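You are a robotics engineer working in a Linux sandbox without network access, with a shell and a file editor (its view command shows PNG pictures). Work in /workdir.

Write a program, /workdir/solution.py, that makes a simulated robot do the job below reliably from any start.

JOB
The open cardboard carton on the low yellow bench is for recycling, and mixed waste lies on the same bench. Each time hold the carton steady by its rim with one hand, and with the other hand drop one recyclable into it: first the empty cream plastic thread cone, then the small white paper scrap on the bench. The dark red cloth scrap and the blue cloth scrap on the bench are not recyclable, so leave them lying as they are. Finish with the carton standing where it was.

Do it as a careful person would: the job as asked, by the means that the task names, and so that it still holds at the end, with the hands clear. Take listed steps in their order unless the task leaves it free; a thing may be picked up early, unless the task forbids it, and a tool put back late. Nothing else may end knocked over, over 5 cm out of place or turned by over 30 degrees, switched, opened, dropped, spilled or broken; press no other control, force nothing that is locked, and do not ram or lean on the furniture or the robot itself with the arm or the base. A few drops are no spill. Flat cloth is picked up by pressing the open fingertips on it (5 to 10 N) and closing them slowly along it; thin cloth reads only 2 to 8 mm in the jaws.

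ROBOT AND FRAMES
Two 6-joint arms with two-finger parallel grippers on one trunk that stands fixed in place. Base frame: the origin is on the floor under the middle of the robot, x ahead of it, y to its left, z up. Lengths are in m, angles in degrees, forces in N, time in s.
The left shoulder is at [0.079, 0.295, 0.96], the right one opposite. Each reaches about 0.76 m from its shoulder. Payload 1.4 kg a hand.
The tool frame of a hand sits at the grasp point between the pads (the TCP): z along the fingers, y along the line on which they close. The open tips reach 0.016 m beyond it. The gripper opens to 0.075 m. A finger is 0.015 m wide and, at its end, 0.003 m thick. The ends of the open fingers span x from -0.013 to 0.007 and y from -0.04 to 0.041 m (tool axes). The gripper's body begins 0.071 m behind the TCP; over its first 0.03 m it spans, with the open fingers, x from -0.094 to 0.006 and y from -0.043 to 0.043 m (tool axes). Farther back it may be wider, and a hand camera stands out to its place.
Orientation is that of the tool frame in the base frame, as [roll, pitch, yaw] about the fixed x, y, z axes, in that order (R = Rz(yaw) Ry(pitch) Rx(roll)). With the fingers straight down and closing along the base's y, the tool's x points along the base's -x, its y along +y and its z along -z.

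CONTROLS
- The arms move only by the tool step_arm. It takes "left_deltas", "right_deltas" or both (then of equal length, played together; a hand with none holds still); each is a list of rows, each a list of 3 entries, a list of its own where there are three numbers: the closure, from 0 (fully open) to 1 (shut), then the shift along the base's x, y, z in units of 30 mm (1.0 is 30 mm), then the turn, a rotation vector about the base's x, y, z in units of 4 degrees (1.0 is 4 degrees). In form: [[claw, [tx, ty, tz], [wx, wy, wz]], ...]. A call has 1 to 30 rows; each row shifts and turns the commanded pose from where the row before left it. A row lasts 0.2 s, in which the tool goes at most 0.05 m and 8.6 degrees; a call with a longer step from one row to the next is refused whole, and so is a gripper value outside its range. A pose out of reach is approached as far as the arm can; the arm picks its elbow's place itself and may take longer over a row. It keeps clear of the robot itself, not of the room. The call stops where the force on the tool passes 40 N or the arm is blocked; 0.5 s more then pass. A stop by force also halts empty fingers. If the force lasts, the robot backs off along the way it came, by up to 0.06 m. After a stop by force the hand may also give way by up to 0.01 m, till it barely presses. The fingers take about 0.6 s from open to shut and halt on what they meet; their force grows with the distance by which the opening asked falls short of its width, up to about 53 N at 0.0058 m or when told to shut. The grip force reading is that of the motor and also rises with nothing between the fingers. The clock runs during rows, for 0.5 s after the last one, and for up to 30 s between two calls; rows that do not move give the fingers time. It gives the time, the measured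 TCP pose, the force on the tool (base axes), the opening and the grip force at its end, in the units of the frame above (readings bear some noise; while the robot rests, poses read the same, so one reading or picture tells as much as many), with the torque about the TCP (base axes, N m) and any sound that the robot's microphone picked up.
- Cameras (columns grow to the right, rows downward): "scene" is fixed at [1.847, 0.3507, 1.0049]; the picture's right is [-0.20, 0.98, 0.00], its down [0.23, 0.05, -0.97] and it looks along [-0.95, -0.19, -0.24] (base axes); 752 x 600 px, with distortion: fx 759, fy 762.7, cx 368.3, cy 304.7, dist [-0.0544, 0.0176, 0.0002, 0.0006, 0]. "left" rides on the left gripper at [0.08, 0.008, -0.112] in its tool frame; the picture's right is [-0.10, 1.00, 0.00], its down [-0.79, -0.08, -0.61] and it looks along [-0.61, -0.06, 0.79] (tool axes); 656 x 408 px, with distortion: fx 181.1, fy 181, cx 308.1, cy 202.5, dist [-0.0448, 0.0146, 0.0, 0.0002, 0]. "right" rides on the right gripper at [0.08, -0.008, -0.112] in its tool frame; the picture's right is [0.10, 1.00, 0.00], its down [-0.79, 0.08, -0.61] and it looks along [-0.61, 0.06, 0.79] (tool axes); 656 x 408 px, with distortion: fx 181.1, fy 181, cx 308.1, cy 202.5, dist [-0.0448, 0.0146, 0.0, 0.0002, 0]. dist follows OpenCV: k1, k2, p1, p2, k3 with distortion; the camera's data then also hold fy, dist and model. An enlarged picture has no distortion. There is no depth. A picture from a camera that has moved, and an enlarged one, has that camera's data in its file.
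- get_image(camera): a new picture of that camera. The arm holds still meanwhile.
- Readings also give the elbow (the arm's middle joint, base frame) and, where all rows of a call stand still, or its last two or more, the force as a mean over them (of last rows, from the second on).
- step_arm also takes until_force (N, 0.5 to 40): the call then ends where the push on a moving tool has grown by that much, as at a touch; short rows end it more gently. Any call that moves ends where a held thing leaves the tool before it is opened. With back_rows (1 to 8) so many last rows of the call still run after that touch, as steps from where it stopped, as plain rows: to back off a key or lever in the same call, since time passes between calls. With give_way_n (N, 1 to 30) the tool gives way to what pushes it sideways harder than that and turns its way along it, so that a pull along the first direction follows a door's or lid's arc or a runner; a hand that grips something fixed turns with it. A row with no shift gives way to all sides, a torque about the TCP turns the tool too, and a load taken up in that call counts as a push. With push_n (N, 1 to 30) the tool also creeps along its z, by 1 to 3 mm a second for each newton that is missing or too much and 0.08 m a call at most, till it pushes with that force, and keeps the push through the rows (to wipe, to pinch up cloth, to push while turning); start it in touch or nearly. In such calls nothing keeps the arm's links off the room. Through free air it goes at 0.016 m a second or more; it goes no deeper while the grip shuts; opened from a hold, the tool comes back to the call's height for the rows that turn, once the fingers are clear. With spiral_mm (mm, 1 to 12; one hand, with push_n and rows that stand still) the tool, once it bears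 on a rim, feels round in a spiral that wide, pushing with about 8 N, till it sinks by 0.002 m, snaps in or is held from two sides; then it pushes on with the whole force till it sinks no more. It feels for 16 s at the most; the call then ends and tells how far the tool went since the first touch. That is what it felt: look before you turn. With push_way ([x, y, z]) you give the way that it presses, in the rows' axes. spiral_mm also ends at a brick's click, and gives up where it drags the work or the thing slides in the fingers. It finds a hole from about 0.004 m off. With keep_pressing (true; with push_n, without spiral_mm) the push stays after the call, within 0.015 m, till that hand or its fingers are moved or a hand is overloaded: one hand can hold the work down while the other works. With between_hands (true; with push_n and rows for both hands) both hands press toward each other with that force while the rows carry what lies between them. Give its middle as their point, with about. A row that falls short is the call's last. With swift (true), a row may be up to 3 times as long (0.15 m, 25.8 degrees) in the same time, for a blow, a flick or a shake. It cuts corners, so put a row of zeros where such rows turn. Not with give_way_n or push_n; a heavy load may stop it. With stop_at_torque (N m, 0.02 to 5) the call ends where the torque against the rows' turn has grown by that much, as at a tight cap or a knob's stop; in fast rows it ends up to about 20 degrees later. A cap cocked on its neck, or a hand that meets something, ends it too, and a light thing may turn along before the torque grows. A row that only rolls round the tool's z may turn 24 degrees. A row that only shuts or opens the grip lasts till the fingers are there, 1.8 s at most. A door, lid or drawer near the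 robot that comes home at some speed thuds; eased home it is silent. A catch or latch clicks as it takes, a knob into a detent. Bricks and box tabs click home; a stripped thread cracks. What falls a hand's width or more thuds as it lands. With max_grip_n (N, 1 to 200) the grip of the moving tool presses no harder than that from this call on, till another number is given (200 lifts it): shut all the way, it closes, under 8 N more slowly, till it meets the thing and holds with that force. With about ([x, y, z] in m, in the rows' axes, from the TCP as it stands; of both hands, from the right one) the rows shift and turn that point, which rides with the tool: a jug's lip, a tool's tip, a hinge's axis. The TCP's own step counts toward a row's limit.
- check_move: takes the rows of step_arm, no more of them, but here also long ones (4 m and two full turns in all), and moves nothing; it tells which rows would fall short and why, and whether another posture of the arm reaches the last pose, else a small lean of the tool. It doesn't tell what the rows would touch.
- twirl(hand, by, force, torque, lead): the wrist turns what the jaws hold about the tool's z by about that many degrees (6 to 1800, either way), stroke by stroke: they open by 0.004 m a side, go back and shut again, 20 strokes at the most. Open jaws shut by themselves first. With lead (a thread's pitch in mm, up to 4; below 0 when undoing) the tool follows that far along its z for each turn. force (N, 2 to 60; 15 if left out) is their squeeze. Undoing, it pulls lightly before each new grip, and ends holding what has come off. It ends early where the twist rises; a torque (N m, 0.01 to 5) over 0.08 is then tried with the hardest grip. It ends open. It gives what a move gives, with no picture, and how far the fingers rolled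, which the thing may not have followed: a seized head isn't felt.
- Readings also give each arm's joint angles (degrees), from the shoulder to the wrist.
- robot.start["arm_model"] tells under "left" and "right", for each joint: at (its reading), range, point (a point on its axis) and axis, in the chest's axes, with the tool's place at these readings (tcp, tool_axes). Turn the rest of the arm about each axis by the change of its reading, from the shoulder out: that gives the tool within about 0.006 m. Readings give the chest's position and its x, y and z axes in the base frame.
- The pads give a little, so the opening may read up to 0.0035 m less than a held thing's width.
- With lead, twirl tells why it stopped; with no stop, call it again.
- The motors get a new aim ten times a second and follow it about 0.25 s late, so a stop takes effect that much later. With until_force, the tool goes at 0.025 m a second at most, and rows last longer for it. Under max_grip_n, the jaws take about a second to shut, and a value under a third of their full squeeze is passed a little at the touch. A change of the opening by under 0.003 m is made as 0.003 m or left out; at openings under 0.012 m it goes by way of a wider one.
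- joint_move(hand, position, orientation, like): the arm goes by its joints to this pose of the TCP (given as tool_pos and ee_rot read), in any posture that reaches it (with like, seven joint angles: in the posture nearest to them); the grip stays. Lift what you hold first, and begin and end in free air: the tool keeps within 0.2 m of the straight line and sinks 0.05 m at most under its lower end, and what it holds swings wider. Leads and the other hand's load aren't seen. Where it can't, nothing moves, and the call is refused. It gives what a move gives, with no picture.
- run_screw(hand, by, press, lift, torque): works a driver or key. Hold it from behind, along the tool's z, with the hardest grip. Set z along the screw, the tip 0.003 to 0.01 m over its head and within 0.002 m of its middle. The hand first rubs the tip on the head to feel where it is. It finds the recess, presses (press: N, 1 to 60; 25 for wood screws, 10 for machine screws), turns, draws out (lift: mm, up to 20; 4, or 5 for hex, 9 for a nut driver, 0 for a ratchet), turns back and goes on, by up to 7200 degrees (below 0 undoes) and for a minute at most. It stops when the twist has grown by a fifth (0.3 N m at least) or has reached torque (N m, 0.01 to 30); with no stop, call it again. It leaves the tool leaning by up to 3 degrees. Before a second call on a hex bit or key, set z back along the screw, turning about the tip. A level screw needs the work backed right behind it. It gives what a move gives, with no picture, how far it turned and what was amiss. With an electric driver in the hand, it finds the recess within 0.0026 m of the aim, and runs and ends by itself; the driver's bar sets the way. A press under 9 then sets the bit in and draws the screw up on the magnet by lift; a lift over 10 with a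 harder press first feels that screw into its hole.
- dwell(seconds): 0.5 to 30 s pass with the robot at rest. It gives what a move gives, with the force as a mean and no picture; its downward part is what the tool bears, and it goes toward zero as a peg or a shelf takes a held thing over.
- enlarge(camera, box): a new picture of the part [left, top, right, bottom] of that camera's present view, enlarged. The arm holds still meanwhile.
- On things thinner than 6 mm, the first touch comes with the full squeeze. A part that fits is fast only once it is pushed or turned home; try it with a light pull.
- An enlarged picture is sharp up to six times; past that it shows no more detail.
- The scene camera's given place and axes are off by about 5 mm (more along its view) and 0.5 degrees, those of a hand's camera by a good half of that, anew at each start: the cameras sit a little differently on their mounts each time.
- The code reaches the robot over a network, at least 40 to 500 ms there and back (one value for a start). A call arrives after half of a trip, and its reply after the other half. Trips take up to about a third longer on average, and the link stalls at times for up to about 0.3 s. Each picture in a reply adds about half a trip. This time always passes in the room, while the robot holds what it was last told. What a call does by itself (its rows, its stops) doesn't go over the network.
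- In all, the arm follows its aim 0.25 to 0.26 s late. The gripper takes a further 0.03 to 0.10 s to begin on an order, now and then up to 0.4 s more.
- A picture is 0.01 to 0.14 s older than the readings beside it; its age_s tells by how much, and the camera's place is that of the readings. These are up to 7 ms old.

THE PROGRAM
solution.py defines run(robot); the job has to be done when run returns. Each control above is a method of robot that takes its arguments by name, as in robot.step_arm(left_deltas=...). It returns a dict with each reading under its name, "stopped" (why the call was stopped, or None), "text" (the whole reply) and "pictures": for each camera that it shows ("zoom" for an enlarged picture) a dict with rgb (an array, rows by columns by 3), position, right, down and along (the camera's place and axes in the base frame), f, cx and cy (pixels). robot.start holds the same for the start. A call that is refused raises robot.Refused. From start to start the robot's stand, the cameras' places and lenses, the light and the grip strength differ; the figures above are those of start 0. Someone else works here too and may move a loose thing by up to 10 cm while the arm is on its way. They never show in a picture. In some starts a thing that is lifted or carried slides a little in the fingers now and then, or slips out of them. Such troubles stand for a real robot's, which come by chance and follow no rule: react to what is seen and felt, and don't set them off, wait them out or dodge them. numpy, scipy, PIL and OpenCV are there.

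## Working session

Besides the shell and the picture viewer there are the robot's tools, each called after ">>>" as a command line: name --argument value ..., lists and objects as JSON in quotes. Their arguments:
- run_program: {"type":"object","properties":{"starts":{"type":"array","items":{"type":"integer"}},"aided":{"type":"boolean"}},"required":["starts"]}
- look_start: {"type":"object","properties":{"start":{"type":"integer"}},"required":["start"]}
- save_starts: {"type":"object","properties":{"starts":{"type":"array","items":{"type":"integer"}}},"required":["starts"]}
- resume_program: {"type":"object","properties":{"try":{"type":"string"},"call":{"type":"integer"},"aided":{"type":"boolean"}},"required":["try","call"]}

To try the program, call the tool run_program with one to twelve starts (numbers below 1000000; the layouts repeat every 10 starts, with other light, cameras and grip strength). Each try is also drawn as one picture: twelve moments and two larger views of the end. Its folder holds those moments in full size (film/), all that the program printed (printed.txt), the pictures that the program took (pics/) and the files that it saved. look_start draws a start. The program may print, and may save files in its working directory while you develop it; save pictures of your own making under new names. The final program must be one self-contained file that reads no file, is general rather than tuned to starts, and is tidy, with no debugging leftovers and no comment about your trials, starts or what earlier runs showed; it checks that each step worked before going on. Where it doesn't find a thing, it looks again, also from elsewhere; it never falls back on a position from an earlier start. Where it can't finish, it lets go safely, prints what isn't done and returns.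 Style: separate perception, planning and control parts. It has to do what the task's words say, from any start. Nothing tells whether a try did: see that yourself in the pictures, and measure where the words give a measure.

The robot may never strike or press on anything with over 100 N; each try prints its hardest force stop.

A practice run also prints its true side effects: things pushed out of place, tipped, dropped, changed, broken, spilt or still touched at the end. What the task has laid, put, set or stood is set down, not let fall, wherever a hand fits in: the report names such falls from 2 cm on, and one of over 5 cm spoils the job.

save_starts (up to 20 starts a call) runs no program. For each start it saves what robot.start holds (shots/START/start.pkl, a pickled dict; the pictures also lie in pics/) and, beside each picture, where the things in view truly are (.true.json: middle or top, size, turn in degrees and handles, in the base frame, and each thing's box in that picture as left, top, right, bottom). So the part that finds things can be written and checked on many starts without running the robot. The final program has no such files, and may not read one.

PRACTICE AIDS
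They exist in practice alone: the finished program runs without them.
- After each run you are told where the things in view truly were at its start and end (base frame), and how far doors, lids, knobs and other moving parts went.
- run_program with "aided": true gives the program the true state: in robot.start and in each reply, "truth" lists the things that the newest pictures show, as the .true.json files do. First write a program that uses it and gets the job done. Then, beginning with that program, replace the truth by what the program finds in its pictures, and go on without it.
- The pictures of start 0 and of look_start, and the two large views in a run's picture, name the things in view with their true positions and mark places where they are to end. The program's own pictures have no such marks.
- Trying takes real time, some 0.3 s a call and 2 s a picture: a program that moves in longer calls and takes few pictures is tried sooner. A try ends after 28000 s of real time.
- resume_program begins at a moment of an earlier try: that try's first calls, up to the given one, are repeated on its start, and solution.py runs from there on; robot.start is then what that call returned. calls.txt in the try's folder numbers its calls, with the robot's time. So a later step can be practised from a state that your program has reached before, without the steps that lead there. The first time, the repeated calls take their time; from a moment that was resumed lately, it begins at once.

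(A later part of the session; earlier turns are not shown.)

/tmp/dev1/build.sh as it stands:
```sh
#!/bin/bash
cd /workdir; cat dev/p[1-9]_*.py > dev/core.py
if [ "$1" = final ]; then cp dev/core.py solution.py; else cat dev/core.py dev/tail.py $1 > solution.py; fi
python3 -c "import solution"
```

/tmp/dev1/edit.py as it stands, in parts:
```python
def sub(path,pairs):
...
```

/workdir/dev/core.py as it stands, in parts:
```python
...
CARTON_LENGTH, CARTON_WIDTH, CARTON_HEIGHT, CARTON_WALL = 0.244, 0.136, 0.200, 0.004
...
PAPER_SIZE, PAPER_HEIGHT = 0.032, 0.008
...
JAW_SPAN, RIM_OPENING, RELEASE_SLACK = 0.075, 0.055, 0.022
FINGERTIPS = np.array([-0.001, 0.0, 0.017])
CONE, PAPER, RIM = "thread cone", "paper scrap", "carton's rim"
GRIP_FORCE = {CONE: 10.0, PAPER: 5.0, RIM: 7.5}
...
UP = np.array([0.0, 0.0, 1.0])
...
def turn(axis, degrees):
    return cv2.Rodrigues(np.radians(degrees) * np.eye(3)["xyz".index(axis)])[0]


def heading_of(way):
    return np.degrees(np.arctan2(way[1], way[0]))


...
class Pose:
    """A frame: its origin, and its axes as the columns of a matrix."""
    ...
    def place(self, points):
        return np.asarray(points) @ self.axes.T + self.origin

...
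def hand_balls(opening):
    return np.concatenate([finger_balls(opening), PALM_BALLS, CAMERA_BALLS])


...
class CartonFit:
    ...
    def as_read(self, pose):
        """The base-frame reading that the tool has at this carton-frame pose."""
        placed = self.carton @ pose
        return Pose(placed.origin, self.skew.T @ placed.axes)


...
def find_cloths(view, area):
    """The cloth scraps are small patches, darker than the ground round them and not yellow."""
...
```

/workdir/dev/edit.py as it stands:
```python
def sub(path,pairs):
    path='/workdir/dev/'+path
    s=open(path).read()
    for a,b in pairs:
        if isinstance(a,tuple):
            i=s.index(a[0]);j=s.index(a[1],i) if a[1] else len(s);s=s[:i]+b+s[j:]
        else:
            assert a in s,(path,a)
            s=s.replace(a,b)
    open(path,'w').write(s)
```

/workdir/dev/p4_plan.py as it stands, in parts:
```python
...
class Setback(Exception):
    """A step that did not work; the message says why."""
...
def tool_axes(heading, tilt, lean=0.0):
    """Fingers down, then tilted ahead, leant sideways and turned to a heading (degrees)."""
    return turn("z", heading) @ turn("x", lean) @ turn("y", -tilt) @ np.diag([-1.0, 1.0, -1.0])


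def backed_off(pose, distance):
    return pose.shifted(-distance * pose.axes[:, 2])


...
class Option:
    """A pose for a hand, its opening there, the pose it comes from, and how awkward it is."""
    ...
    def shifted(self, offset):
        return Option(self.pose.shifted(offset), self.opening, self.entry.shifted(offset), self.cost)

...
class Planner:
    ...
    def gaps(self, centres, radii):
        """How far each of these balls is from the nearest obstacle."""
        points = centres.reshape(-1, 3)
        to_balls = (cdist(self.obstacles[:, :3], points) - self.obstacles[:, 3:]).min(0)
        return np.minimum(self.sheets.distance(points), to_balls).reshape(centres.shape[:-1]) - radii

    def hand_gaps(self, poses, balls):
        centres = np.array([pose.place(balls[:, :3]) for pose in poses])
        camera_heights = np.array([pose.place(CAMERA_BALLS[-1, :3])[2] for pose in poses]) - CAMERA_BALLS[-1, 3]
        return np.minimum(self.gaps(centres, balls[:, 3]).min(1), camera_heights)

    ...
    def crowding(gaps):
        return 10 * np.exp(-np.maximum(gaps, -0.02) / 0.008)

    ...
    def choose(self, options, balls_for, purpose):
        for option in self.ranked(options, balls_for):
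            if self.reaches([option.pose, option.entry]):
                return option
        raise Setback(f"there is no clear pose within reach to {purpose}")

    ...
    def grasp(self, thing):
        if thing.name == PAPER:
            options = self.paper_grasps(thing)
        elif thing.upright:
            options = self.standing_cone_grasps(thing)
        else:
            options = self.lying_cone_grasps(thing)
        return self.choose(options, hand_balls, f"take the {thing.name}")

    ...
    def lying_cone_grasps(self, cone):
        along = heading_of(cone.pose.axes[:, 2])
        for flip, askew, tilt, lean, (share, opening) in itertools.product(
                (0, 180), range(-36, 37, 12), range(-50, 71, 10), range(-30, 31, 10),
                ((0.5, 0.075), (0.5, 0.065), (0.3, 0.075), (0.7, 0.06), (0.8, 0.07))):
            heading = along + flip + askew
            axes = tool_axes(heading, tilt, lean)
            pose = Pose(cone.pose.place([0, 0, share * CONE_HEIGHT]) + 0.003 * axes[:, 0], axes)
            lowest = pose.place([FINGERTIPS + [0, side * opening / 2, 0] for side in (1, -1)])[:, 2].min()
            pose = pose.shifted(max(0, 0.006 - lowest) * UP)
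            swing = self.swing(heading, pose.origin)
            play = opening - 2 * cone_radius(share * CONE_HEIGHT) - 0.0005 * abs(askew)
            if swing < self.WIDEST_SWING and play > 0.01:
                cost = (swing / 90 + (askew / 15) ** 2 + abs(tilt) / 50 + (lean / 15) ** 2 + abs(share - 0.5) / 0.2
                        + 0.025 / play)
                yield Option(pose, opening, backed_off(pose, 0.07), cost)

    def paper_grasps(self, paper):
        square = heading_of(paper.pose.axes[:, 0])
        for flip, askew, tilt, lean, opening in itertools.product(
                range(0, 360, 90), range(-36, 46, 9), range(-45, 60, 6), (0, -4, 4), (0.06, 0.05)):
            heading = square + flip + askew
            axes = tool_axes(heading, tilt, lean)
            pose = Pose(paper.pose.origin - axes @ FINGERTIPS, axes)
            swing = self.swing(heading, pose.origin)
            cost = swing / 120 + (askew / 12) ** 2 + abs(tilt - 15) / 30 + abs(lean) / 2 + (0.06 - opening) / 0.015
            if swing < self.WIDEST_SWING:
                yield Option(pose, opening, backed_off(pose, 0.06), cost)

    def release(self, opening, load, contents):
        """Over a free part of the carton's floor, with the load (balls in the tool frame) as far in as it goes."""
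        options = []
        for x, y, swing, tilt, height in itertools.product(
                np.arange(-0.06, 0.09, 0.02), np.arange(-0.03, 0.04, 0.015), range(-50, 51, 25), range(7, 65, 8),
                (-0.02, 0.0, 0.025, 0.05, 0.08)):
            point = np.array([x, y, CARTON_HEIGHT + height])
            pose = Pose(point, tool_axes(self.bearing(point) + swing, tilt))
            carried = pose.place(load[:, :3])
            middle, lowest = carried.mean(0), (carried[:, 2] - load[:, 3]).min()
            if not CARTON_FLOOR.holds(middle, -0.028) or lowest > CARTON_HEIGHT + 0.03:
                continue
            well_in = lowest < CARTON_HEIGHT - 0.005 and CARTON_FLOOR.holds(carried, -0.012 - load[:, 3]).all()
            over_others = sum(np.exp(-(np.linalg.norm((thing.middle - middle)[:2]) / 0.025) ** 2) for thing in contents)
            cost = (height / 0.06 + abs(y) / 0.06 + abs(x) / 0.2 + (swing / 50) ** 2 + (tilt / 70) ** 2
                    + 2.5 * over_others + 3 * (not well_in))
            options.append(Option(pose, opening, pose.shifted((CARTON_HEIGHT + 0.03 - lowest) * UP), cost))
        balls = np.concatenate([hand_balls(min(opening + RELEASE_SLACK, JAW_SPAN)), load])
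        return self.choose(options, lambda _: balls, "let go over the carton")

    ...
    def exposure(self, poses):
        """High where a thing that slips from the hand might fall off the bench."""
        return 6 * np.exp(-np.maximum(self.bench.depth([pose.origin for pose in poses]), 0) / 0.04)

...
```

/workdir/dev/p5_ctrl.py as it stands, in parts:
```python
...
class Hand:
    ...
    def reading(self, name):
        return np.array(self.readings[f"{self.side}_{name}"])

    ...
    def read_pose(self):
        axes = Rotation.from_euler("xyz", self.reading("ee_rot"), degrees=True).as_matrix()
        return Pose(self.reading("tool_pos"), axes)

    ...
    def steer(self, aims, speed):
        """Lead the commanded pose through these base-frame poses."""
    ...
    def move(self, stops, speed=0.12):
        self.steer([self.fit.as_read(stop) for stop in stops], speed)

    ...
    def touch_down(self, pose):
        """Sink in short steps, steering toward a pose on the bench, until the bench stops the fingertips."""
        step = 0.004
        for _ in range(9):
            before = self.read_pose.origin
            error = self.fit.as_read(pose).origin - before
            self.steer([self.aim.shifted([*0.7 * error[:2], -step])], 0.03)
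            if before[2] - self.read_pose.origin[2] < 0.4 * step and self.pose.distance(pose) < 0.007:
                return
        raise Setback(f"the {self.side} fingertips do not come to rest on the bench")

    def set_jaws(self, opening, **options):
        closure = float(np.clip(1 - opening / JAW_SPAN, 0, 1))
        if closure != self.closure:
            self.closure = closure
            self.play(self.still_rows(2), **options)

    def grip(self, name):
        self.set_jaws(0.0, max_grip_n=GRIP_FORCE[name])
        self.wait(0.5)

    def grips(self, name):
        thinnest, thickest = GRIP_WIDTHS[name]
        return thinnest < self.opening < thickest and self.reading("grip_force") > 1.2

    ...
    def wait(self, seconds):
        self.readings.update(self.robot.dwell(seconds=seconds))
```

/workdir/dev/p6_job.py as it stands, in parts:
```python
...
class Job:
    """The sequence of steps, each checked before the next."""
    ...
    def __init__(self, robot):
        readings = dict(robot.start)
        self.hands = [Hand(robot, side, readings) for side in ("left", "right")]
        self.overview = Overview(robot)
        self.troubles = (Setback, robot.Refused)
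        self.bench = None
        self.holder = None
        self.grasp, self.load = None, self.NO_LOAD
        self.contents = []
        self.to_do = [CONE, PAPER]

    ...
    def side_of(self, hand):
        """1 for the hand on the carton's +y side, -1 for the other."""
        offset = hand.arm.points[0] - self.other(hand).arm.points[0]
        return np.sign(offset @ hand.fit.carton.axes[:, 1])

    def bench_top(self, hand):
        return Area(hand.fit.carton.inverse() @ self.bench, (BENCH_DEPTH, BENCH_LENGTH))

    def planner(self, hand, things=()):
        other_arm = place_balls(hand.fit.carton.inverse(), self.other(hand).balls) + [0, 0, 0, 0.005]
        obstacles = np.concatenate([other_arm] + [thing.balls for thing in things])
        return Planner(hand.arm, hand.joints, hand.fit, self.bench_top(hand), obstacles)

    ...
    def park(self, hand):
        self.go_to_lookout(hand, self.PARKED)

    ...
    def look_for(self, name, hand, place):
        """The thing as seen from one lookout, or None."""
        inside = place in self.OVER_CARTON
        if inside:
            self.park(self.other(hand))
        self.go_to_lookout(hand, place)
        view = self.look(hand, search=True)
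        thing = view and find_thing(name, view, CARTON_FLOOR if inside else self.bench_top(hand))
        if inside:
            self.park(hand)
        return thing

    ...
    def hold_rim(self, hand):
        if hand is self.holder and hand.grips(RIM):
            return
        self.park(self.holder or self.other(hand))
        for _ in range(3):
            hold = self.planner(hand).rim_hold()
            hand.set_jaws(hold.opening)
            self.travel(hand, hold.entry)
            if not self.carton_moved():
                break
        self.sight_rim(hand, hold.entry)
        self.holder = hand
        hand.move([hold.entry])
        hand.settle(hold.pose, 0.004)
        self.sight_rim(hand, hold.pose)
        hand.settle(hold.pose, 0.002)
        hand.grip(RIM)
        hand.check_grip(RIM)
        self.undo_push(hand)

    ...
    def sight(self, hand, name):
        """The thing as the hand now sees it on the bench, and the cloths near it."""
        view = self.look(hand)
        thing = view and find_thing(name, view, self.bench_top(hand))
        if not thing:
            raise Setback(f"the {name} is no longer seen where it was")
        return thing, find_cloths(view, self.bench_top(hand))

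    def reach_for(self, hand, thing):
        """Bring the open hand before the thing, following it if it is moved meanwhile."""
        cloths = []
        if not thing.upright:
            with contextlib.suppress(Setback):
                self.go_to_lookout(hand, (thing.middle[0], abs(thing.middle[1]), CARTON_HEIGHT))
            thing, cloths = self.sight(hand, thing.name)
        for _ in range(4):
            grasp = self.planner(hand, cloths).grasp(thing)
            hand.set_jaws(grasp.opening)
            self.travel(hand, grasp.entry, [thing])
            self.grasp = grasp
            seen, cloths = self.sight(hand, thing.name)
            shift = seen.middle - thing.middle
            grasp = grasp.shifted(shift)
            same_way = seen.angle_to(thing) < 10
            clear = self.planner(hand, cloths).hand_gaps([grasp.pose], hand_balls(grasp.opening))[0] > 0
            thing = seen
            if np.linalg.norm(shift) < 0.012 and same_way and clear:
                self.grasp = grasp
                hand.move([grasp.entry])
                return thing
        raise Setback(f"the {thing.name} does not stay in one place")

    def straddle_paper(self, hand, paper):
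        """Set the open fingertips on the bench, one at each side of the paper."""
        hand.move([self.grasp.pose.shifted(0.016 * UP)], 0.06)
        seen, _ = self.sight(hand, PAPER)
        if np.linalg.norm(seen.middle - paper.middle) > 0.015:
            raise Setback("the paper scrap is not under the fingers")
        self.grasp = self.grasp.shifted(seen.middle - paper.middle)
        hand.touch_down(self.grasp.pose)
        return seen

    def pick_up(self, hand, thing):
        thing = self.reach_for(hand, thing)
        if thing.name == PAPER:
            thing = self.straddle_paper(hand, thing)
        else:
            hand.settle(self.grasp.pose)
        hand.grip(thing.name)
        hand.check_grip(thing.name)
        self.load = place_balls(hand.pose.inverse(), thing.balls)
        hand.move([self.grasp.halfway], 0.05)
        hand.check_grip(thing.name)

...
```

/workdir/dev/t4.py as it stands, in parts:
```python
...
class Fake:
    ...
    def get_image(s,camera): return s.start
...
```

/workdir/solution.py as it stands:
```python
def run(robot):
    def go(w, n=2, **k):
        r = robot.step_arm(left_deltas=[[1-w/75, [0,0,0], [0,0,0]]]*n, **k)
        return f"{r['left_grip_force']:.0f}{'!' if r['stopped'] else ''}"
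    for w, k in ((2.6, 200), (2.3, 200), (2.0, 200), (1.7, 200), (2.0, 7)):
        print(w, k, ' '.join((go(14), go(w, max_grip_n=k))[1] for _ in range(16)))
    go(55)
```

```bash
cd /workdir; cat > /tmp/e.py <<'EOF'
import sys; sys.path.insert(0,'/workdir/dev')
from edit import sub
sub('p4_plan.py',[
("            options = self.paper_grasps(thing)\n","            options = [*self.paper_grasps(thing), *self.paper_presses(thing)]\n"),
('''        for flip, askew, tilt, lean, opening in itertools.product(
                range(0, 360, 90), range(-36, 46, 9), range(-45, 60, 6), (0, -4, 4), (0.06, 0.05)):''',
'''        for flip, askew, tilt, opening in itertools.product(
                range(0, 360, 90), range(-27, 28, 9), range(-45, 60, 6), (0.06, 0.05)):'''),
('''            axes = tool_axes(heading, tilt, lean)
            pose = Pose(paper.pose.origin''','''            axes = tool_axes(heading, tilt)
            pose = Pose(paper.pose.origin'''),
(" + abs(lean) / 2 + (0.06 - opening)"," + (0.06 - opening)"),
("    def release(self",'''    def paper_presses(self, paper):
        """For places too tight for the open hand: the shut fingertips on top of the paper."""
        bearing = self.bearing(paper.middle)
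        for swing, tilt, lean in itertools.product(range(-90, 91, 15), range(-20, 51, 10), range(-35, 36, 7)):
            axes = tool_axes(bearing + swing, tilt, lean)
            pose = Pose(paper.pose.origin + PAPER_HEIGHT * UP - axes @ FINGERTIPS, axes)
            cost = 4 + abs(swing) / 120 + abs(tilt - 15) / 40 + abs(lean) / 20
            yield Option(pose, 0.0, backed_off(pose, 0.08), cost)

    def clearing(self, paper, press):
        """Where the pressing hand, straightening on the way, can slide the paper to have room round it."""
        options = []
        for distance, way, tilt in itertools.product((0.04, 0.06, 0.08), range(0, 360, 15), (0, 15, 30)):
            trail = paper.middle + np.linspace(0.02, distance, 5)[:, None] * turn("z", way)[:, 0]
            axes = tool_axes(heading_of(press.pose.axes[:, 1]) - 90, tilt)
            pose = Pose(trail[-1] - axes @ FINGERTIPS, axes)
            cost = distance / 0.08 + self.crowding(self.gaps(trail, PAPER_SIZE / 2).min()) + self.exposure([pose])[0]
            options.append(Option(pose, 0.0, backed_off(pose, 0.06), cost))
        roomy = self.hand_gaps([option.pose for option in options], hand_balls(JAW_SPAN))
        for option, gap in zip(options, roomy):
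            option.cost += self.crowding(gap)
        return self.choose(options, hand_balls, "slide the paper scrap to")

    def release(self'''),
])
sub('p5_ctrl.py',[
("    def grips(self",'''    def pinch_wall(self):
        """Under a force limit thin card would first get the full squeeze, so close on it by width alone."""
        for _ in range(3):
            self.set_jaws(CARTON_WALL + 0.01, max_grip_n=200)
            self.set_jaws(CARTON_WALL / 2)
            self.wait(0.5)
            if 0.6 < self.reading("grip_force") / GRIP_FORCE[RIM] < 2:
                return
        self.grip(RIM)

    def grips(self'''),
('''steering toward a pose on the bench, until the bench stops the fingertips."""''','''steering toward a pose, until the fingertips come to rest there."""'''),
("do not come to rest on the bench","do not come to rest where they should"),
])
sub('p6_job.py',[
('''        hand.grip(RIM)
''','''        if self.side_of(hand) > 0:
            hand.pinch_wall()
        else:
            hand.grip(RIM)
'''),
("        self.contents = []\n","        self.contents, self.cloths = [], []\n"),
('''        """The thing as the hand now sees it on the bench, and the cloths near it."""''','''        """The thing as the hand now sees it on the bench; the cloths near it are noted too."""'''),
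("        return thing, find_cloths(view, self.bench_top(hand))\n","        self.cloths = find_cloths(view, self.bench_top(hand))\n        return thing\n"),
("        cloths = []\n",""),
("thing, cloths = self.sight","thing = self.sight"),("seen, cloths = self.sight","seen = self.sight"),("seen, _ = self.sight","seen = self.sight"),
("(hand, cloths)","(hand, self.cloths)"),
('''        if inside:
            self.park(hand)
''','''        if inside:
            self.park(hand)
        elif thing:
            self.cloths = find_cloths(view, self.bench_top(hand))
'''),
('''    def pick_up(self, hand, thing):
        thing = self.reach_for(hand, thing)
''','''    def draw_out(self, hand, paper):
        """Press the shut fingertips on the paper and slide it out of a tight place."""
        clearing = self.planner(hand, self.cloths).clearing(paper, self.grasp)
        hand.move([backed_off(self.grasp.pose, 0.016)], 0.06)
        hand.touch_down(self.grasp.pose)
        self.grasp = clearing
        hand.slide(clearing.pose)
        hand.move([clearing.entry], 0.06)
        return self.sight(hand, PAPER)

    def pick_up(self, hand, thing):
        thing = self.reach_for(hand, thing)
        if not self.grasp.opening:
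            thing = self.reach_for(hand, self.draw_out(hand, thing))
        if not self.grasp.opening:
            raise Setback("the open hand does not fit where it lies")
'''),
])
sub('p5_ctrl.py',[
("    def set_jaws(self",'''    def slide(self, pose):
        """Go to a pose with the command as far beyond it as it is now, so that the push is kept."""
        self.steer([self.fit.as_read(pose).shifted(self.aim.origin - self.read_pose.origin)], 0.03)

    def set_jaws(self'''),
])
sub('p4_plan.py',[("options.append(Option(pose, 0.0, backed_off(pose, 0.06), cost))","options.append(Option(pose, 0.0, backed_off(pose, 0.08), cost))")])
EOF
python3 /tmp/e.py && cat > dev/resume.py <<'EOF'

# ---- development: begin with the paper
_init = Job.__init__
def _init2(self, robot):
    robot.start['pictures'] = {c: robot.get_image(camera=c)['pictures'][c] for c in ('left', 'right', 'scene')}
    _init(self, robot); self.to_do = [PAPER]
Job.__init__ = _init2
EOF
dev/build.sh dev/resume.py; dev/tr.sh 015_start118 69 75 | cut -c1-100
```

```text
 #69 t134.9 dwell [(0.0,18.8),(0.0223,6.1)] 
choose look at the bench: [-70 170 340] h-6 t-0 l0.0 open 0.075 gap [0.076]
route [[-70,170,340]] gap 0.051
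 #70 t137.2 l n8 c1.00 d[-111 108 82] p[0.4027,0.2269,0.7373] F[4.8,-2.4,-2.8] w0.0 g19.1 
 #71 t139.3 l n2 c0.00 p[0.4022,0.2267,0.7369] F[-0.4,-0.2,0.7] w0.0748 g0.0 
look #72 left [0.4897,0.0651,0.3994] [5.6 0.9 1.8 1.3] q0.88 at [-71 169 338] h-7 t-0 l1.1
find_thing #72 paper scrap bench [11.8 102.2 0. ] h66
choose SETBACK there is no clear pose within reach to take the paper scrap
 #73 t143.5 dwell [(0.0748,0.1),(0.0223,5.4)] 
choose look at the bench: [-100 200 250] h-6 t-0 l0.0 open 0.075 gap [0.043]
route [[-100,200,250]] gap 0.043
 #74 t145.2 l n5 c0.00 d[-33 27 -92] p[0.3737,0.2524,0.6528] F[0.3,-1.8,1.9] w0.0748 g0.1 
look #75 left [0.4893,0.0658,0.4001] [5.6 0.5 1.7 1.5] q0.91 at [-97 197 253] h-6 t1 l0.3
find_thing #75 paper scrap bench [11.8 101.4 0. ] h68
choose SETBACK there is no clear pose within reach to take the paper scrap
```

```bash
cd /workdir; tail -3 runs/015_start118/calls.txt
```

```text
93 182.8 s step_arm
94 184.5 s step_arm
95 184.7 s get_image
```

>>> resume_program --try "015_start118" --call 94 --aided true

```text
start 118: the program ran to its end; ended at 291 s after 65 calls; force stops 0; side effects: none; picture: runs/018_start118/film.png
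truly, at the start (base frame, m): open thread carton middle [0.472, 0.028, 0.501], turned -84.0 degrees; empty thread cone middle [0.43, -0.13, 0.457], turned -90.0 degrees; paper scrap middle [0.42, 0.22, 0.404], turned -90.0 degrees; cloth scrap middle [0.54, 0.25, 0.403], turned -90.0 degrees; cloth scrap middle [0.579, 0.18, 0.403], turned -90.0 degrees; coverstitch machine power switch middle [0.4, 0.39, 0.639], turned to 0.0 degrees (shut 0.0, open 90.0); coverstitch machine stitch dial middle [0.37, 0.5, 0.88], turned to 70.0 degrees (shut 0.0, open 140.0); coverstitch machine looper cover middle [0.24, 0.478, 0.772], turned to 0.0 degrees (shut 0.0, open 85.0); coverstitch machine third tension knob middle [0.31, 0.509, 0.999], turned to 90.0 degrees (shut 0.0, open 180.0); coverstitch machine second tension knob middle [0.26, 0.509, 1.002], turned to 90.0 degrees (shut 0.0, open 180.0); coverstitch machine first tension knob middle [0.21, 0.509, 1.005], turned to 90.0 degrees (shut 0.0, open 180.0); coverstitch machine needle bar middle [0.12, 0.55, 0.886], slid to 0.0 (shut 0.0, open 0.024); coverstitch machine presser foot middle [0.12, 0.565, 0.863], slid to 0.012 (shut 0.0, open 0.012)
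truly, at the end (base frame, m): open thread carton middle [0.472, 0.031, 0.501], turned -85.0 degrees; empty thread cone middle [0.552, 0.071, 0.461], turned -67.0 degrees; paper scrap middle [0.56, 0.077, 0.523], turned 65.0 degrees; cloth scrap middle [0.54, 0.25, 0.403], turned -90.0 degrees; cloth scrap middle [0.579, 0.18, 0.403], turned -90.0 degrees; coverstitch machine power switch middle [0.4, 0.39, 0.639], turned to 0.0 degrees (shut 0.0, open 90.0); coverstitch machine looper cover middle [0.24, 0.478, 0.772], turned to 0.0 degrees (shut 0.0, open 85.0); coverstitch machine stitch dial middle [0.37, 0.5, 0.88], turned to 70.0 degrees (shut 0.0, open 140.0); coverstitch machine third tension knob middle [0.31, 0.509, 0.999], turned to 90.0 degrees (shut 0.0, open 180.0); bundle bench middle [0.495, 0.035, 0.29], turned -90.0 degrees; coverstitch machine second tension knob middle [0.26, 0.509, 1.002], turned to 90.0 degrees (shut 0.0, open 180.0); coverstitch machine first tension knob middle [0.21, 0.509, 1.005], turned to 90.0 degrees (shut 0.0, open 180.0)
truly, parts that move: coverstitch machine power switch turns from 0 (shut) to 90 (open) degrees: 0 at the start, 0 to 0 on the way, 0 at the end; coverstitch machine stitch dial turns from 0 (shut) to 140 (open) degrees: 70 at the start, 70 to 70 on the way, 70 at the end; coverstitch machine looper cover turns from 0 (shut) to 85 (open) degrees: 0 at the start, 0 to 0 on the way, 0 at the end; coverstitch machine third tension knob turns from 0 (shut) to 180 (open) degrees: 90 at the start, 90 to 90 on the way, 90 at the end; coverstitch machine second tension knob turns from 0 (shut) to 180 (open) degrees: 90 at the start, 90 to 90 on the way, 90 at the end; coverstitch machine first tension knob turns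 from 0 (shut) to 180 (open) degrees: 90 at the start, 90 to 90 on the way, 90 at the end; coverstitch machine needle bar slides from 0 (shut) to 24 (open) mm: 0 at the start, 0 to 0 on the way, 0 at the end; coverstitch machine presser foot slides from 0 (shut) to 12 (open) mm: 12 at the start, 12 to 12 on the way, 12 at the end
```

```bash
cd /workdir && ls && ls dev runs | head -150 && cat dev/build.sh && wc -l dev/p*.py
```

```text
dev
pics
runs
shots
solution.py
start0
view
dev:
build.sh
calib.py
collect.py
core.py
crop.py
edit.py
ev.py
fault.py
lib.py
looks
montage.py
p1_head.py
p2_carton.py
p3_things.py
p4_plan.py
p5_ctrl.py
p6_job.py
replay.py
resume.py
show.py
summ.py
t1.py
t2.py
t3.py
t4.py
t5.py
t6.py
t7.py
t8.py
tail.py
tr.sh

runs:
002_start4
003_start19
004_start4
005_start4
007_start0
007_start2
007_start3
007_start7
008_start1
008_start10
008_start11
008_start12
008_start13
008_start14
008_start5
008_start6
008_start8
008_start9
009_start10
009_start101
009_start102
009_start103
009_start104
009_start12
010_start6
011_start20
011_start21
011_start22
011_start23
011_start24
012_start101
013_start101
014_start25
014_start26
014_start27
014_start28
015_start110
015_start111
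015_start112
015_start113
015_start114
015_start115
015_start116
015_start117
015_start118
015_start119
015_start120
015_start121
016_start23
017_start112
018_start118
#!/bin/bash
cd /workdir; cat dev/p[1-9]_*.py > dev/core.py
if [ "$1" = final ]; then cp dev/core.py solution.py; else cat dev/core.py dev/tail.py $1 > solution.py; fi
python3 -c "import solution"
  152 dev/p1_head.py
  272 dev/p2_carton.py
  185 dev/p3_things.py
  334 dev/p4_plan.py
  159 dev/p5_ctrl.py
  334 dev/p6_job.py
 1436 total
```

```bash
cd /workdir && cat dev/p1_head.py dev/p2_carton.py
```

```text
"""Drop a thread cone and a paper scrap into a carton that the other hand holds by its rim.

The hands' readings are some degrees and millimetres off. So every picture is first matched
with a model of the carton; that gives the hand's true turn and its place beside the carton.
Things are then located, and moves planned, in the carton's frame: origin under the middle
of its floor, x along it away from the short flap, y away from the long flap, z up.
"""
import contextlib
import copy
import functools
import heapq
import itertools
from dataclasses import dataclass

import cv2
import numpy as np
from scipy.spatial.distance import cdist
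from scipy.spatial.transform import Rotation

# Sizes of the things (m).
CARTON_LENGTH, CARTON_WIDTH, CARTON_HEIGHT, CARTON_WALL = 0.244, 0.136, 0.200, 0.004
FLAP_INSET, FLAP_GAP = 0.0025, 0.0025
LONG_FLAP_OUT, LONG_FLAP_DOWN = 0.066, 0.085
SHORT_FLAP_OUT, SHORT_FLAP_DOWN = 0.052, 0.034
CONE_HEIGHT, CONE_FOOT_RADIUS, CONE_TOP_RADIUS = 0.115, 0.028, 0.016
PAPER_SIZE, PAPER_HEIGHT = 0.032, 0.008
BENCH_HEIGHT, BENCH_LENGTH, BENCH_DEPTH = 0.40, 0.58, 0.28
RAIL_HEIGHT, RAIL_TUBE = 0.18, 0.025

# The hands (m, N).
JAW_SPAN, RIM_OPENING, RELEASE_SLACK = 0.075, 0.055, 0.022
FINGERTIPS = np.array([-0.001, 0.0, 0.017])

CONE, PAPER, RIM = "thread cone", "paper scrap", "carton's rim"
GRIP_FORCE = {CONE: 10.0, PAPER: 5.0, RIM: 7.5}
GRIP_WIDTHS = {CONE: (0.026, 0.064), PAPER: (0.004, PAPER_SIZE + 0.0025), RIM: (0.0015, 0.04)}
UP = np.array([0.0, 0.0, 1.0])


# ----------------------------------------------------------------------------- geometry

def turn(axis, degrees):
    return cv2.Rodrigues(np.radians(degrees) * np.eye(3)["xyz".index(axis)])[0]


def heading_of(way):
    return np.degrees(np.arctan2(way[1], way[0]))


def angle_gap(degrees, period=360):
    """How far an angle is from the nearest multiple of the period."""
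    return abs((degrees + period / 2) % period - period / 2)


def unit(vectors):
    return vectors / np.maximum(np.linalg.norm(vectors, axis=-1, keepdims=True), 1e-12)


@dataclass
class Pose:
    """A frame: its origin, and its axes as the columns of a matrix."""
    origin: np.ndarray
    axes: np.ndarray

    def __matmul__(self, other):
        return Pose(self.place(other.origin), self.axes @ other.axes)

    def inverse(self):
        return Pose(-self.origin @ self.axes, self.axes.T)

    def place(self, points):
        return np.asarray(points) @ self.axes.T + self.origin

    def shifted(self, offset):
        return Pose(self.origin + offset, self.axes)

    def distance(self, other):
        return np.linalg.norm(other.origin - self.origin)

    def way_to(self, other):
        """The shift and the rotation vector (degrees) that lead to another pose."""
        return (other.origin - self.origin,
                Rotation.from_matrix(other.axes @ self.axes.T).as_rotvec(degrees=True))


@dataclass
class Area:
    """A level rectangle about the origin of a pose."""
    pose: Pose
    size: tuple

    def depth(self, points):
        """How far inside the edge each point lies."""
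        return (np.array(self.size) / 2 - np.abs(self.pose.inverse().place(points)[..., :2])).min(-1)

    def holds(self, points, margin=0.0):
        return self.depth(points) > -margin


CARTON_FLOOR = Area(Pose(np.zeros(3), np.eye(3)), (CARTON_LENGTH - 2 * CARTON_WALL, CARTON_WIDTH - 2 * CARTON_WALL))


def carton_walls(inset):
    """The four walls, that far inside the outer faces: a rim corner, the way along, the way down."""
    half_l, half_w = CARTON_LENGTH / 2 - inset, CARTON_WIDTH / 2 - inset
    corners = np.array([[-half_l, -half_w, CARTON_HEIGHT], [half_l, -half_w, CARTON_HEIGHT],
                        [half_l, half_w, CARTON_HEIGHT], [-half_l, half_w, CARTON_HEIGHT]])
    return np.array([[corner, following - corner, (inset - CARTON_HEIGHT) * UP]
                     for corner, following in zip(corners, np.roll(corners, -1, axis=0))])


def carton_flaps():
    """The upper faces of the two flaps that hang outward from the rim, given like the walls."""
    half_l, half_w = CARTON_LENGTH / 2, CARTON_WIDTH / 2
    return np.array([[[FLAP_INSET - half_l, -half_w - FLAP_GAP, CARTON_HEIGHT],
                      [2 * (half_l - FLAP_INSET), 0, 0], [0, -LONG_FLAP_OUT, -LONG_FLAP_DOWN]],
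                     [[-half_l - FLAP_GAP, FLAP_INSET - half_w, CARTON_HEIGHT],
                      [0, 2 * (half_w - FLAP_INSET), 0], [-SHORT_FLAP_OUT, 0, -SHORT_FLAP_DOWN]]])


def carton_panels():
    """The middle sheets of walls and flaps."""
    panels = np.concatenate([carton_walls(CARTON_WALL / 2), carton_flaps()])
    panels[:, 0, 2] -= CARTON_WALL / 2
    return panels


PANELS = carton_panels()


def finger_balls(opening):
    """Balls (x, y, z, radius; tool frame) that cover both fingers."""
    finger = np.array([[0.000, 0.002, 0.010, 0.006], [-0.008, 0.002, 0.008, 0.006],
                       [-0.002, 0.004, -0.005, 0.009], [-0.014, 0.003, -0.007, 0.008],
                       [-0.004, 0.008, -0.024, 0.012], [-0.025, 0.007, -0.027, 0.012]]
                      + [[x, 0.019, -0.052, 0.019] for x in (-0.011, -0.035, -0.06, -0.083)])
    finger[:, 1] += opening / 2
    return np.concatenate([finger, finger * [1, -1, 1, 1]])


PALM_BALLS = np.array([[x, y, -0.074, 0.023] for x in (-0.015, -0.045, -0.075) for y in (-0.023, 0.023)]
                      + [[-0.044, 0, z, 0.035] for z in (-0.10, -0.135, -0.17)])
CAMERA_BALLS = np.array([[0.01, 0, -0.117, 0.02], [0.045, 0, -0.117, 0.022], [0.08, 0, -0.12, 0.027]])


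def hand_balls(opening):
    return np.concatenate([finger_balls(opening), PALM_BALLS, CAMERA_BALLS])


def place_balls(pose, balls):
    return np.c_[pose.place(balls[:, :3]), balls[:, 3]]


# --------------------------------------------------------------------------- perception

class View:
    """A picture with its camera; `camera` has the axes right, down and along."""

    def __init__(self, picture, gains):
        axes = np.array([picture["right"], picture["down"], picture["along"]]).T
        self.camera = Pose(np.array(picture["position"], float), Rotation.from_matrix(axes).as_matrix())
        self.focal = np.array([picture["f"], picture.get("fy", picture["f"])], float)
        self.centre = np.array([picture["cx"], picture["cy"]], float)
        self.dist = np.array(picture.get("dist", np.zeros(5)), float)
        self.rgb = cv2.GaussianBlur(np.asarray(picture["rgb"], np.float32), (0, 0), 0.7) * gains
        self.log = np.log(self.rgb + 12.0)
        self.free = np.ones(self.rgb.shape[:2], np.float32)

    def seen_from(self, camera):
        view = copy.copy(self)
        view.camera = camera
        return view

    def project(self, points):
        local = (np.asarray(points) - self.camera.origin) @ self.camera.axes
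        flat = np.clip(local[..., :2] / np.maximum(local[..., 2:], 1e-4), -4, 4)
        r2 = (flat ** 2).sum(-1, keepdims=True)
        return flat * (1 + self.dist[0] * r2 + self.dist[1] * r2 ** 2) * self.focal + self.centre

    def shows(self, pixels):
        return pick(self.free, pixels) > 0.5

    def cover(self, balls):
        """Mark what lies behind these balls as hidden."""
        around = unit(np.array(list(itertools.product((-1.0, 0.0, 1.0), repeat=3))))
        for ball in balls:
            surface = ball[:3] + ball[3] * around
            if ((surface - self.camera.origin) @ self.camera.axes[:, 2]).min() > 0.02:
                cv2.fillConvexPoly(self.free, cv2.convexHull(self.project(surface).astype(np.int32)), 0.0)


def white_balance(picture):
    """Gains that make the commonest colour of a wide view, that of floor and walls, grey."""
    log_rgb = np.log(cv2.blur(np.asarray(picture["rgb"], np.float32), (5, 5)) + 2).reshape(-1, 3)
    tint = log_rgb - log_rgb.mean(1, keepdims=True)
    cast = np.median(tint, axis=0)
    cast = np.median(tint[np.abs(tint - cast).max(1) < 0.08], axis=0)
    return np.exp(-cast)


def pick(image, pixels):
    """An image's values at these pixels, interpolated; zero outside it."""
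    flat = pixels.reshape(-1, 2).astype(np.float32)
    grid = np.pad(flat, ((0, 512 - len(flat) % 512), (0, 0))).reshape(-1, 512, 2)
    values = cv2.remap(image, grid, None, cv2.INTER_LINEAR).reshape((-1,) + image.shape[2:])
    return values[:len(flat)].reshape(pixels.shape[:-1] + image.shape[2:])


def behind_carton(eye, points, margin=0.0):
    """Which points the carton hides from the eye (carton frame)."""
    rays = points - eye
    hidden = np.zeros(rays.shape[:-1], bool)
    for corner, *sides in PANELS:
        normal = np.cross(*sides)
        share = (corner - eye) @ normal / (rays @ normal + 1e-12)
        hit = eye + share[..., None] * rays - corner
        inside = (share > 0) & (share < 1)
        for side in sides:
            length = np.linalg.norm(side)
            inside &= np.abs(hit @ side / length - length / 2) < length / 2 + margin
        hidden |= inside
    return hidden


def carton_lines():
    """The carton's edges: start, way, and for the rim's two edges the side that faces off the rim."""
    plain = np.zeros(3)
    for inset, sign in ((0, 1), (CARTON_WALL, -1)):
        for corner, along, down in carton_walls(inset):
            yield corner, along, sign * unit(np.cross(along, UP))
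            yield corner + down, along, plain
            yield corner, down, plain
    for corner, along, down in carton_flaps():
        yield corner + down, along, plain
        yield corner, down, plain
        yield corner + along, down, plain


@functools.cache
def carton_edges(spacing):
    """Points along those edges, with each one's direction and side."""
    samples = []
    for start, way, side in carton_lines():
        count = max(3, round(np.linalg.norm(way) / spacing))
        samples += [(start + way * (i + 0.5) / count, unit(way), side) for i in range(count)]
    return np.swapaxes(samples, 0, 1)


@dataclass
class CartonFit:
    """Where one camera has the carton, and how far that camera is turned from its reading.

    `state` holds the carton's x, y, z and heading, then the camera's turn as a rotation vector.
    `quality` is the share of the carton's edges that the picture has, `closeness` how well they match.
    """
    state: np.ndarray
    quality: float = 0.0
    closeness: float = 0.0

    @property
    def carton(self):
        return Pose(self.state[:3].copy(), turn("z", self.state[3]))

    @property
    def skew(self):
        return Rotation.from_rotvec(self.state[4:], degrees=True).as_matrix()

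    def truly(self, read, pivot=None):
        """The carton-frame pose of something that is read at this base-frame pose."""
        pivot = read.origin if pivot is None else pivot
        return self.carton.inverse() @ Pose(pivot - self.skew @ pivot, self.skew) @ read

    def as_read(self, pose):
        """The base-frame reading that the tool has at this carton-frame pose."""
        placed = self.carton @ pose
        return Pose(placed.origin, self.skew.T @ placed.axes)


def find_edges(view, pixels, normals, darker, reach):
    """Along each normal: the offset to the likeliest edge, and whether there is one.

    `darker` is 1 where the picture should darken along the normal, -1 against it, 0 if unknown.
    """
    offsets = np.arange(-reach - 1.5, reach + 1.6, 0.5)
    line = pixels[:, None] + offsets[:, None] * normals[:, None]
    tangents = normals[:, None, ::-1] * [1, -1]
    profile = np.mean([pick(view.log, line + side * tangents) for side in (-1.5, 0, 1.5)], axis=0)
    rise = profile[:, 2:] - profile[:, :-2]
    slope = np.linalg.norm(rise, axis=-1)
    middle, offsets = slope[:, 1:-1], offsets[2:-2]
    peaks = (middle >= slope[:, 2:]) & (middle > slope[:, :-2]) & (middle > 0.03)
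    merit = peaks * np.sqrt(np.minimum(middle, 0.25)) * np.exp(-(offsets / reach) ** 2)
    merit[rise[:, 1:-1, 0] * darker[:, None] > 0] *= 0.5
    return offsets[merit.argmax(1)], merit.max(1) > 0


GOOD_FIT, FAIR_FIT = 0.74, 0.6
WIDE_REACHES, NARROW_REACHES = (12, 9, 7, 5, 4, 3, 3, 3), (5, 4, 3, 3, 3)


def refine_carton(view, pivot, guess, prior, spread, reaches=WIDE_REACHES):
    """Pull the carton's edges onto the picture's, from `guess`, keeping near `prior`."""
    points, ways, sides = carton_edges(0.007)
    steps = np.array([1e-4] * 3 + [1e-2] * 4)

    def placed(state):
        return view.seen_from(CartonFit(state).truly(view.camera, pivot))

    state = guess.copy()
    for reach in reaches:
        local = placed(state)
        pixels = local.project(points)
        seen = view.shows(pixels) & ~behind_carton(local.camera.origin, points)
        if seen.sum() < 30:
            return CartonFit(state)
        normals = unit(local.project(points + 1e-3 * ways) - pixels)[seen, ::-1] * [1, -1]
        pixels = pixels[seen]
        darker = np.sign(((local.project(points + 1e-3 * sides)[seen] - pixels) * normals).sum(1))
        offsets, found = find_edges(view, pixels, normals, darker, reach)
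        slopes = np.stack([((placed(state + nudge).project(points[seen]) - pixels) * normals).sum(1)
                           for nudge in np.diag(steps)], axis=1) / steps
        change = np.zeros(7)
        for _ in range(4):
            weights = 0.1 * found / (1 + ((offsets - slopes @ change) / (0.35 * reach)) ** 2)
            change = np.linalg.solve(slopes.T * weights @ slopes + np.diag(spread ** -2.0),
                                     slopes.T @ (weights * offsets) + (prior - state) / spread ** 2)
        state += change
    slack = 0.7 + 0.002 * view.focal[0] / np.linalg.norm(points[seen] - local.camera.origin, axis=1)
    misses = np.where(found, np.abs(offsets - slopes @ change) / slack, np.inf)
    return CartonFit(state, np.mean(misses < 1), np.mean(np.exp(-2 * misses ** 2)))


def track_carton(view, pivot, last, spread):
    """Find the carton near where it last was: from scattered guesses, then from closer ones round the best."""
    scatter = np.random.default_rng(0)
    fits = [refine_carton(view, pivot, last, last, spread, reaches) for reaches in (WIDE_REACHES, NARROW_REACHES)]
    best = CartonFit(last)
    for count, width, reaches in ((40, 1.2, WIDE_REACHES), (12, 0.6, WIDE_REACHES), (12, 0.3, NARROW_REACHES)):
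        guesses = best.state + width * spread * scatter.normal(size=(count, len(last)))
        fits += [refine_carton(view, pivot, guess, last, spread, reaches) for guess in guesses]
        best = max(fits, key=lambda fit: fit.closeness - 0.004 * (((fit.state - last) / spread) ** 2).sum())
    return best


def is_cardboard(log_rgb):
    red_over_green = log_rgb[..., 0] - log_rgb[..., 1]
    green_over_blue = log_rgb[..., 1] - log_rgb[..., 2]
    return (red_over_green > 0.07) & (green_over_blue > 0.06) & (red_over_green > 0.3 * green_over_blue)


def cardboard_share(view):
    """How much of the carton's mouth, as placed in this view, has the colour of cardboard."""
    xs = np.linspace(-0.45, 0.1, 8) * CARTON_LENGTH
    ys = np.linspace(-0.4, 0.4, 6) * CARTON_WIDTH
    pixels = view.project([(x, y, CARTON_HEIGHT) for x in xs for y in ys])
    seen = view.shows(pixels)
    return is_cardboard(pick(view.log, pixels))[seen].mean() if seen.sum() > 8 else 0.0


def edge_nearness(view, sectors):
    """For each direction of edge, a map that is high on such edges, the more so the less clutter is near."""
    gx, gy = (cv2.Sobel(view.log, cv2.CV_32F, *order) for order in ((1, 0), (0, 1)))
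    edges = cv2.Canny((gx * 400).astype(np.int16), (gy * 400).astype(np.int16), 50, 130, L2gradient=True) > 0
    direction = np.arctan2(2 * (gx * gy).sum(-1), (gx ** 2 - gy ** 2).sum(-1)) / 2 + np.pi / 2
    maps = []
    for sector in range(sectors):
        aligned = np.abs(np.sin(direction - sector * np.pi / sectors)) < np.sin(0.9 * np.pi / sectors)
        distance = cv2.distanceTransform((~(edges & aligned)).astype(np.uint8), cv2.DIST_L2, 3)
        nearness = np.exp(-distance / 5)
        maps.append(np.where(view.free > 0, nearness - 0.7 * cv2.blur(nearness, (41, 41)), 0.1))
    return np.pad(maps, ((0, 0), (1, 1), (1, 1)), constant_values=0.05)


def search_carton(view, pivot, skew, spread):
    """Find the carton with no guess of its place; `skew` is the camera's turn as far as it is known."""
    view_in_base = view.seen_from(CartonFit(np.r_[0, 0, 0, 0, skew]).truly(view.camera, pivot))
    grid = np.mgrid[0.15:0.9:0.012, -0.5:0.5:0.012].reshape(2, -1).T
    spots = np.c_[grid, np.full(len(grid), BENCH_HEIGHT)]
    cardboard = cv2.blur(is_cardboard(view.log) * view.free, (61, 61))
    spots = spots[pick(cardboard, view_in_base.project(spots + CARTON_HEIGHT * UP)) > 0.15]
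    if not len(spots):
        return None
    sectors = 12
    nearness = edge_nearness(view, sectors)
    points, ways, _ = carton_edges(0.03)
    upper = (points[:, 2] > CARTON_HEIGHT - LONG_FLAP_DOWN - 0.001) & (np.abs(ways[:, 2]) < 0.99)
    guesses = []
    for heading in range(-180, 180, 6):
        axes = turn("z", heading)
        placed = spots[:, None] + points[upper] @ axes.T
        pixels = view_in_base.project(placed)
        run = view_in_base.project(placed + 1e-3 * ways[upper] @ axes.T) - pixels
        sector = np.round(np.arctan2(run[..., 1], run[..., 0]) * sectors / np.pi).astype(int) % sectors
        cells = np.clip(np.round(pixels).astype(int) + 1, 0, np.array(nearness.shape[:0:-1]) - 1)
        scores = nearness[sector, cells[..., 1], cells[..., 0]].mean(1)
        guesses += [(scores[i], np.r_[spots[i], heading, skew]) for i in np.argsort(-scores)[:3]]
    guesses.sort(key=lambda guess: -guess[0])
    fits = [refine_carton(view, pivot, state, state, spread) for _, state in guesses[:12]]
    fits = [fit for fit in fits
            if fit.quality >= GOOD_FIT and cardboard_share(view.seen_from(fit.truly(view.camera, pivot))) > 0.5]
    return max(fits, key=lambda fit: fit.closeness, default=None)


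def mount_offset(views):
    """How far a hand's camera sits from its stated place, from the outline of the open fingers.

    The views have their cameras in the tool frame.
    """
    outline = np.array([[-0.036, 0.0375, -0.026], [-0.022, 0.0375, -0.005], [-0.004, 0.0375, 0.014],
                        [0.005, 0.0395, 0.0165], [0.005, 0.0425, 0.012], [0.005, 0.048, -0.008],
                        [0.005, 0.055, -0.029], [0.005, 0.0605, -0.043]])
    shares = np.linspace(0.1, 0.9, 5)[:, None, None]
    offsets = np.mgrid[-12:13, -8:9, -12:13].reshape(3, -1).T * 0.001
    score = -0.15 * len(views) * ((offsets / 0.004) ** 2).sum(1)
    for side in (1, -1):
        corners = outline * [1, side, 1]
        points = corners[:-1] + shares * np.diff(corners, axis=0)
        outward = side * unit(np.diff(views[0].project(corners), axis=0))[:, ::-1] * [1, -1]
        pixels = views[0].project(points - offsets[:, None, None])
        for view in views:
            bright = view.log.max(-1)
            contrast = pick(bright, pixels + 1.5 * outward) - pick(bright, pixels - 1.5 * outward)
            score += np.clip(contrast, -0.2, 1.0).sum((1, 2))
    return offsets[score.argmax()]
```

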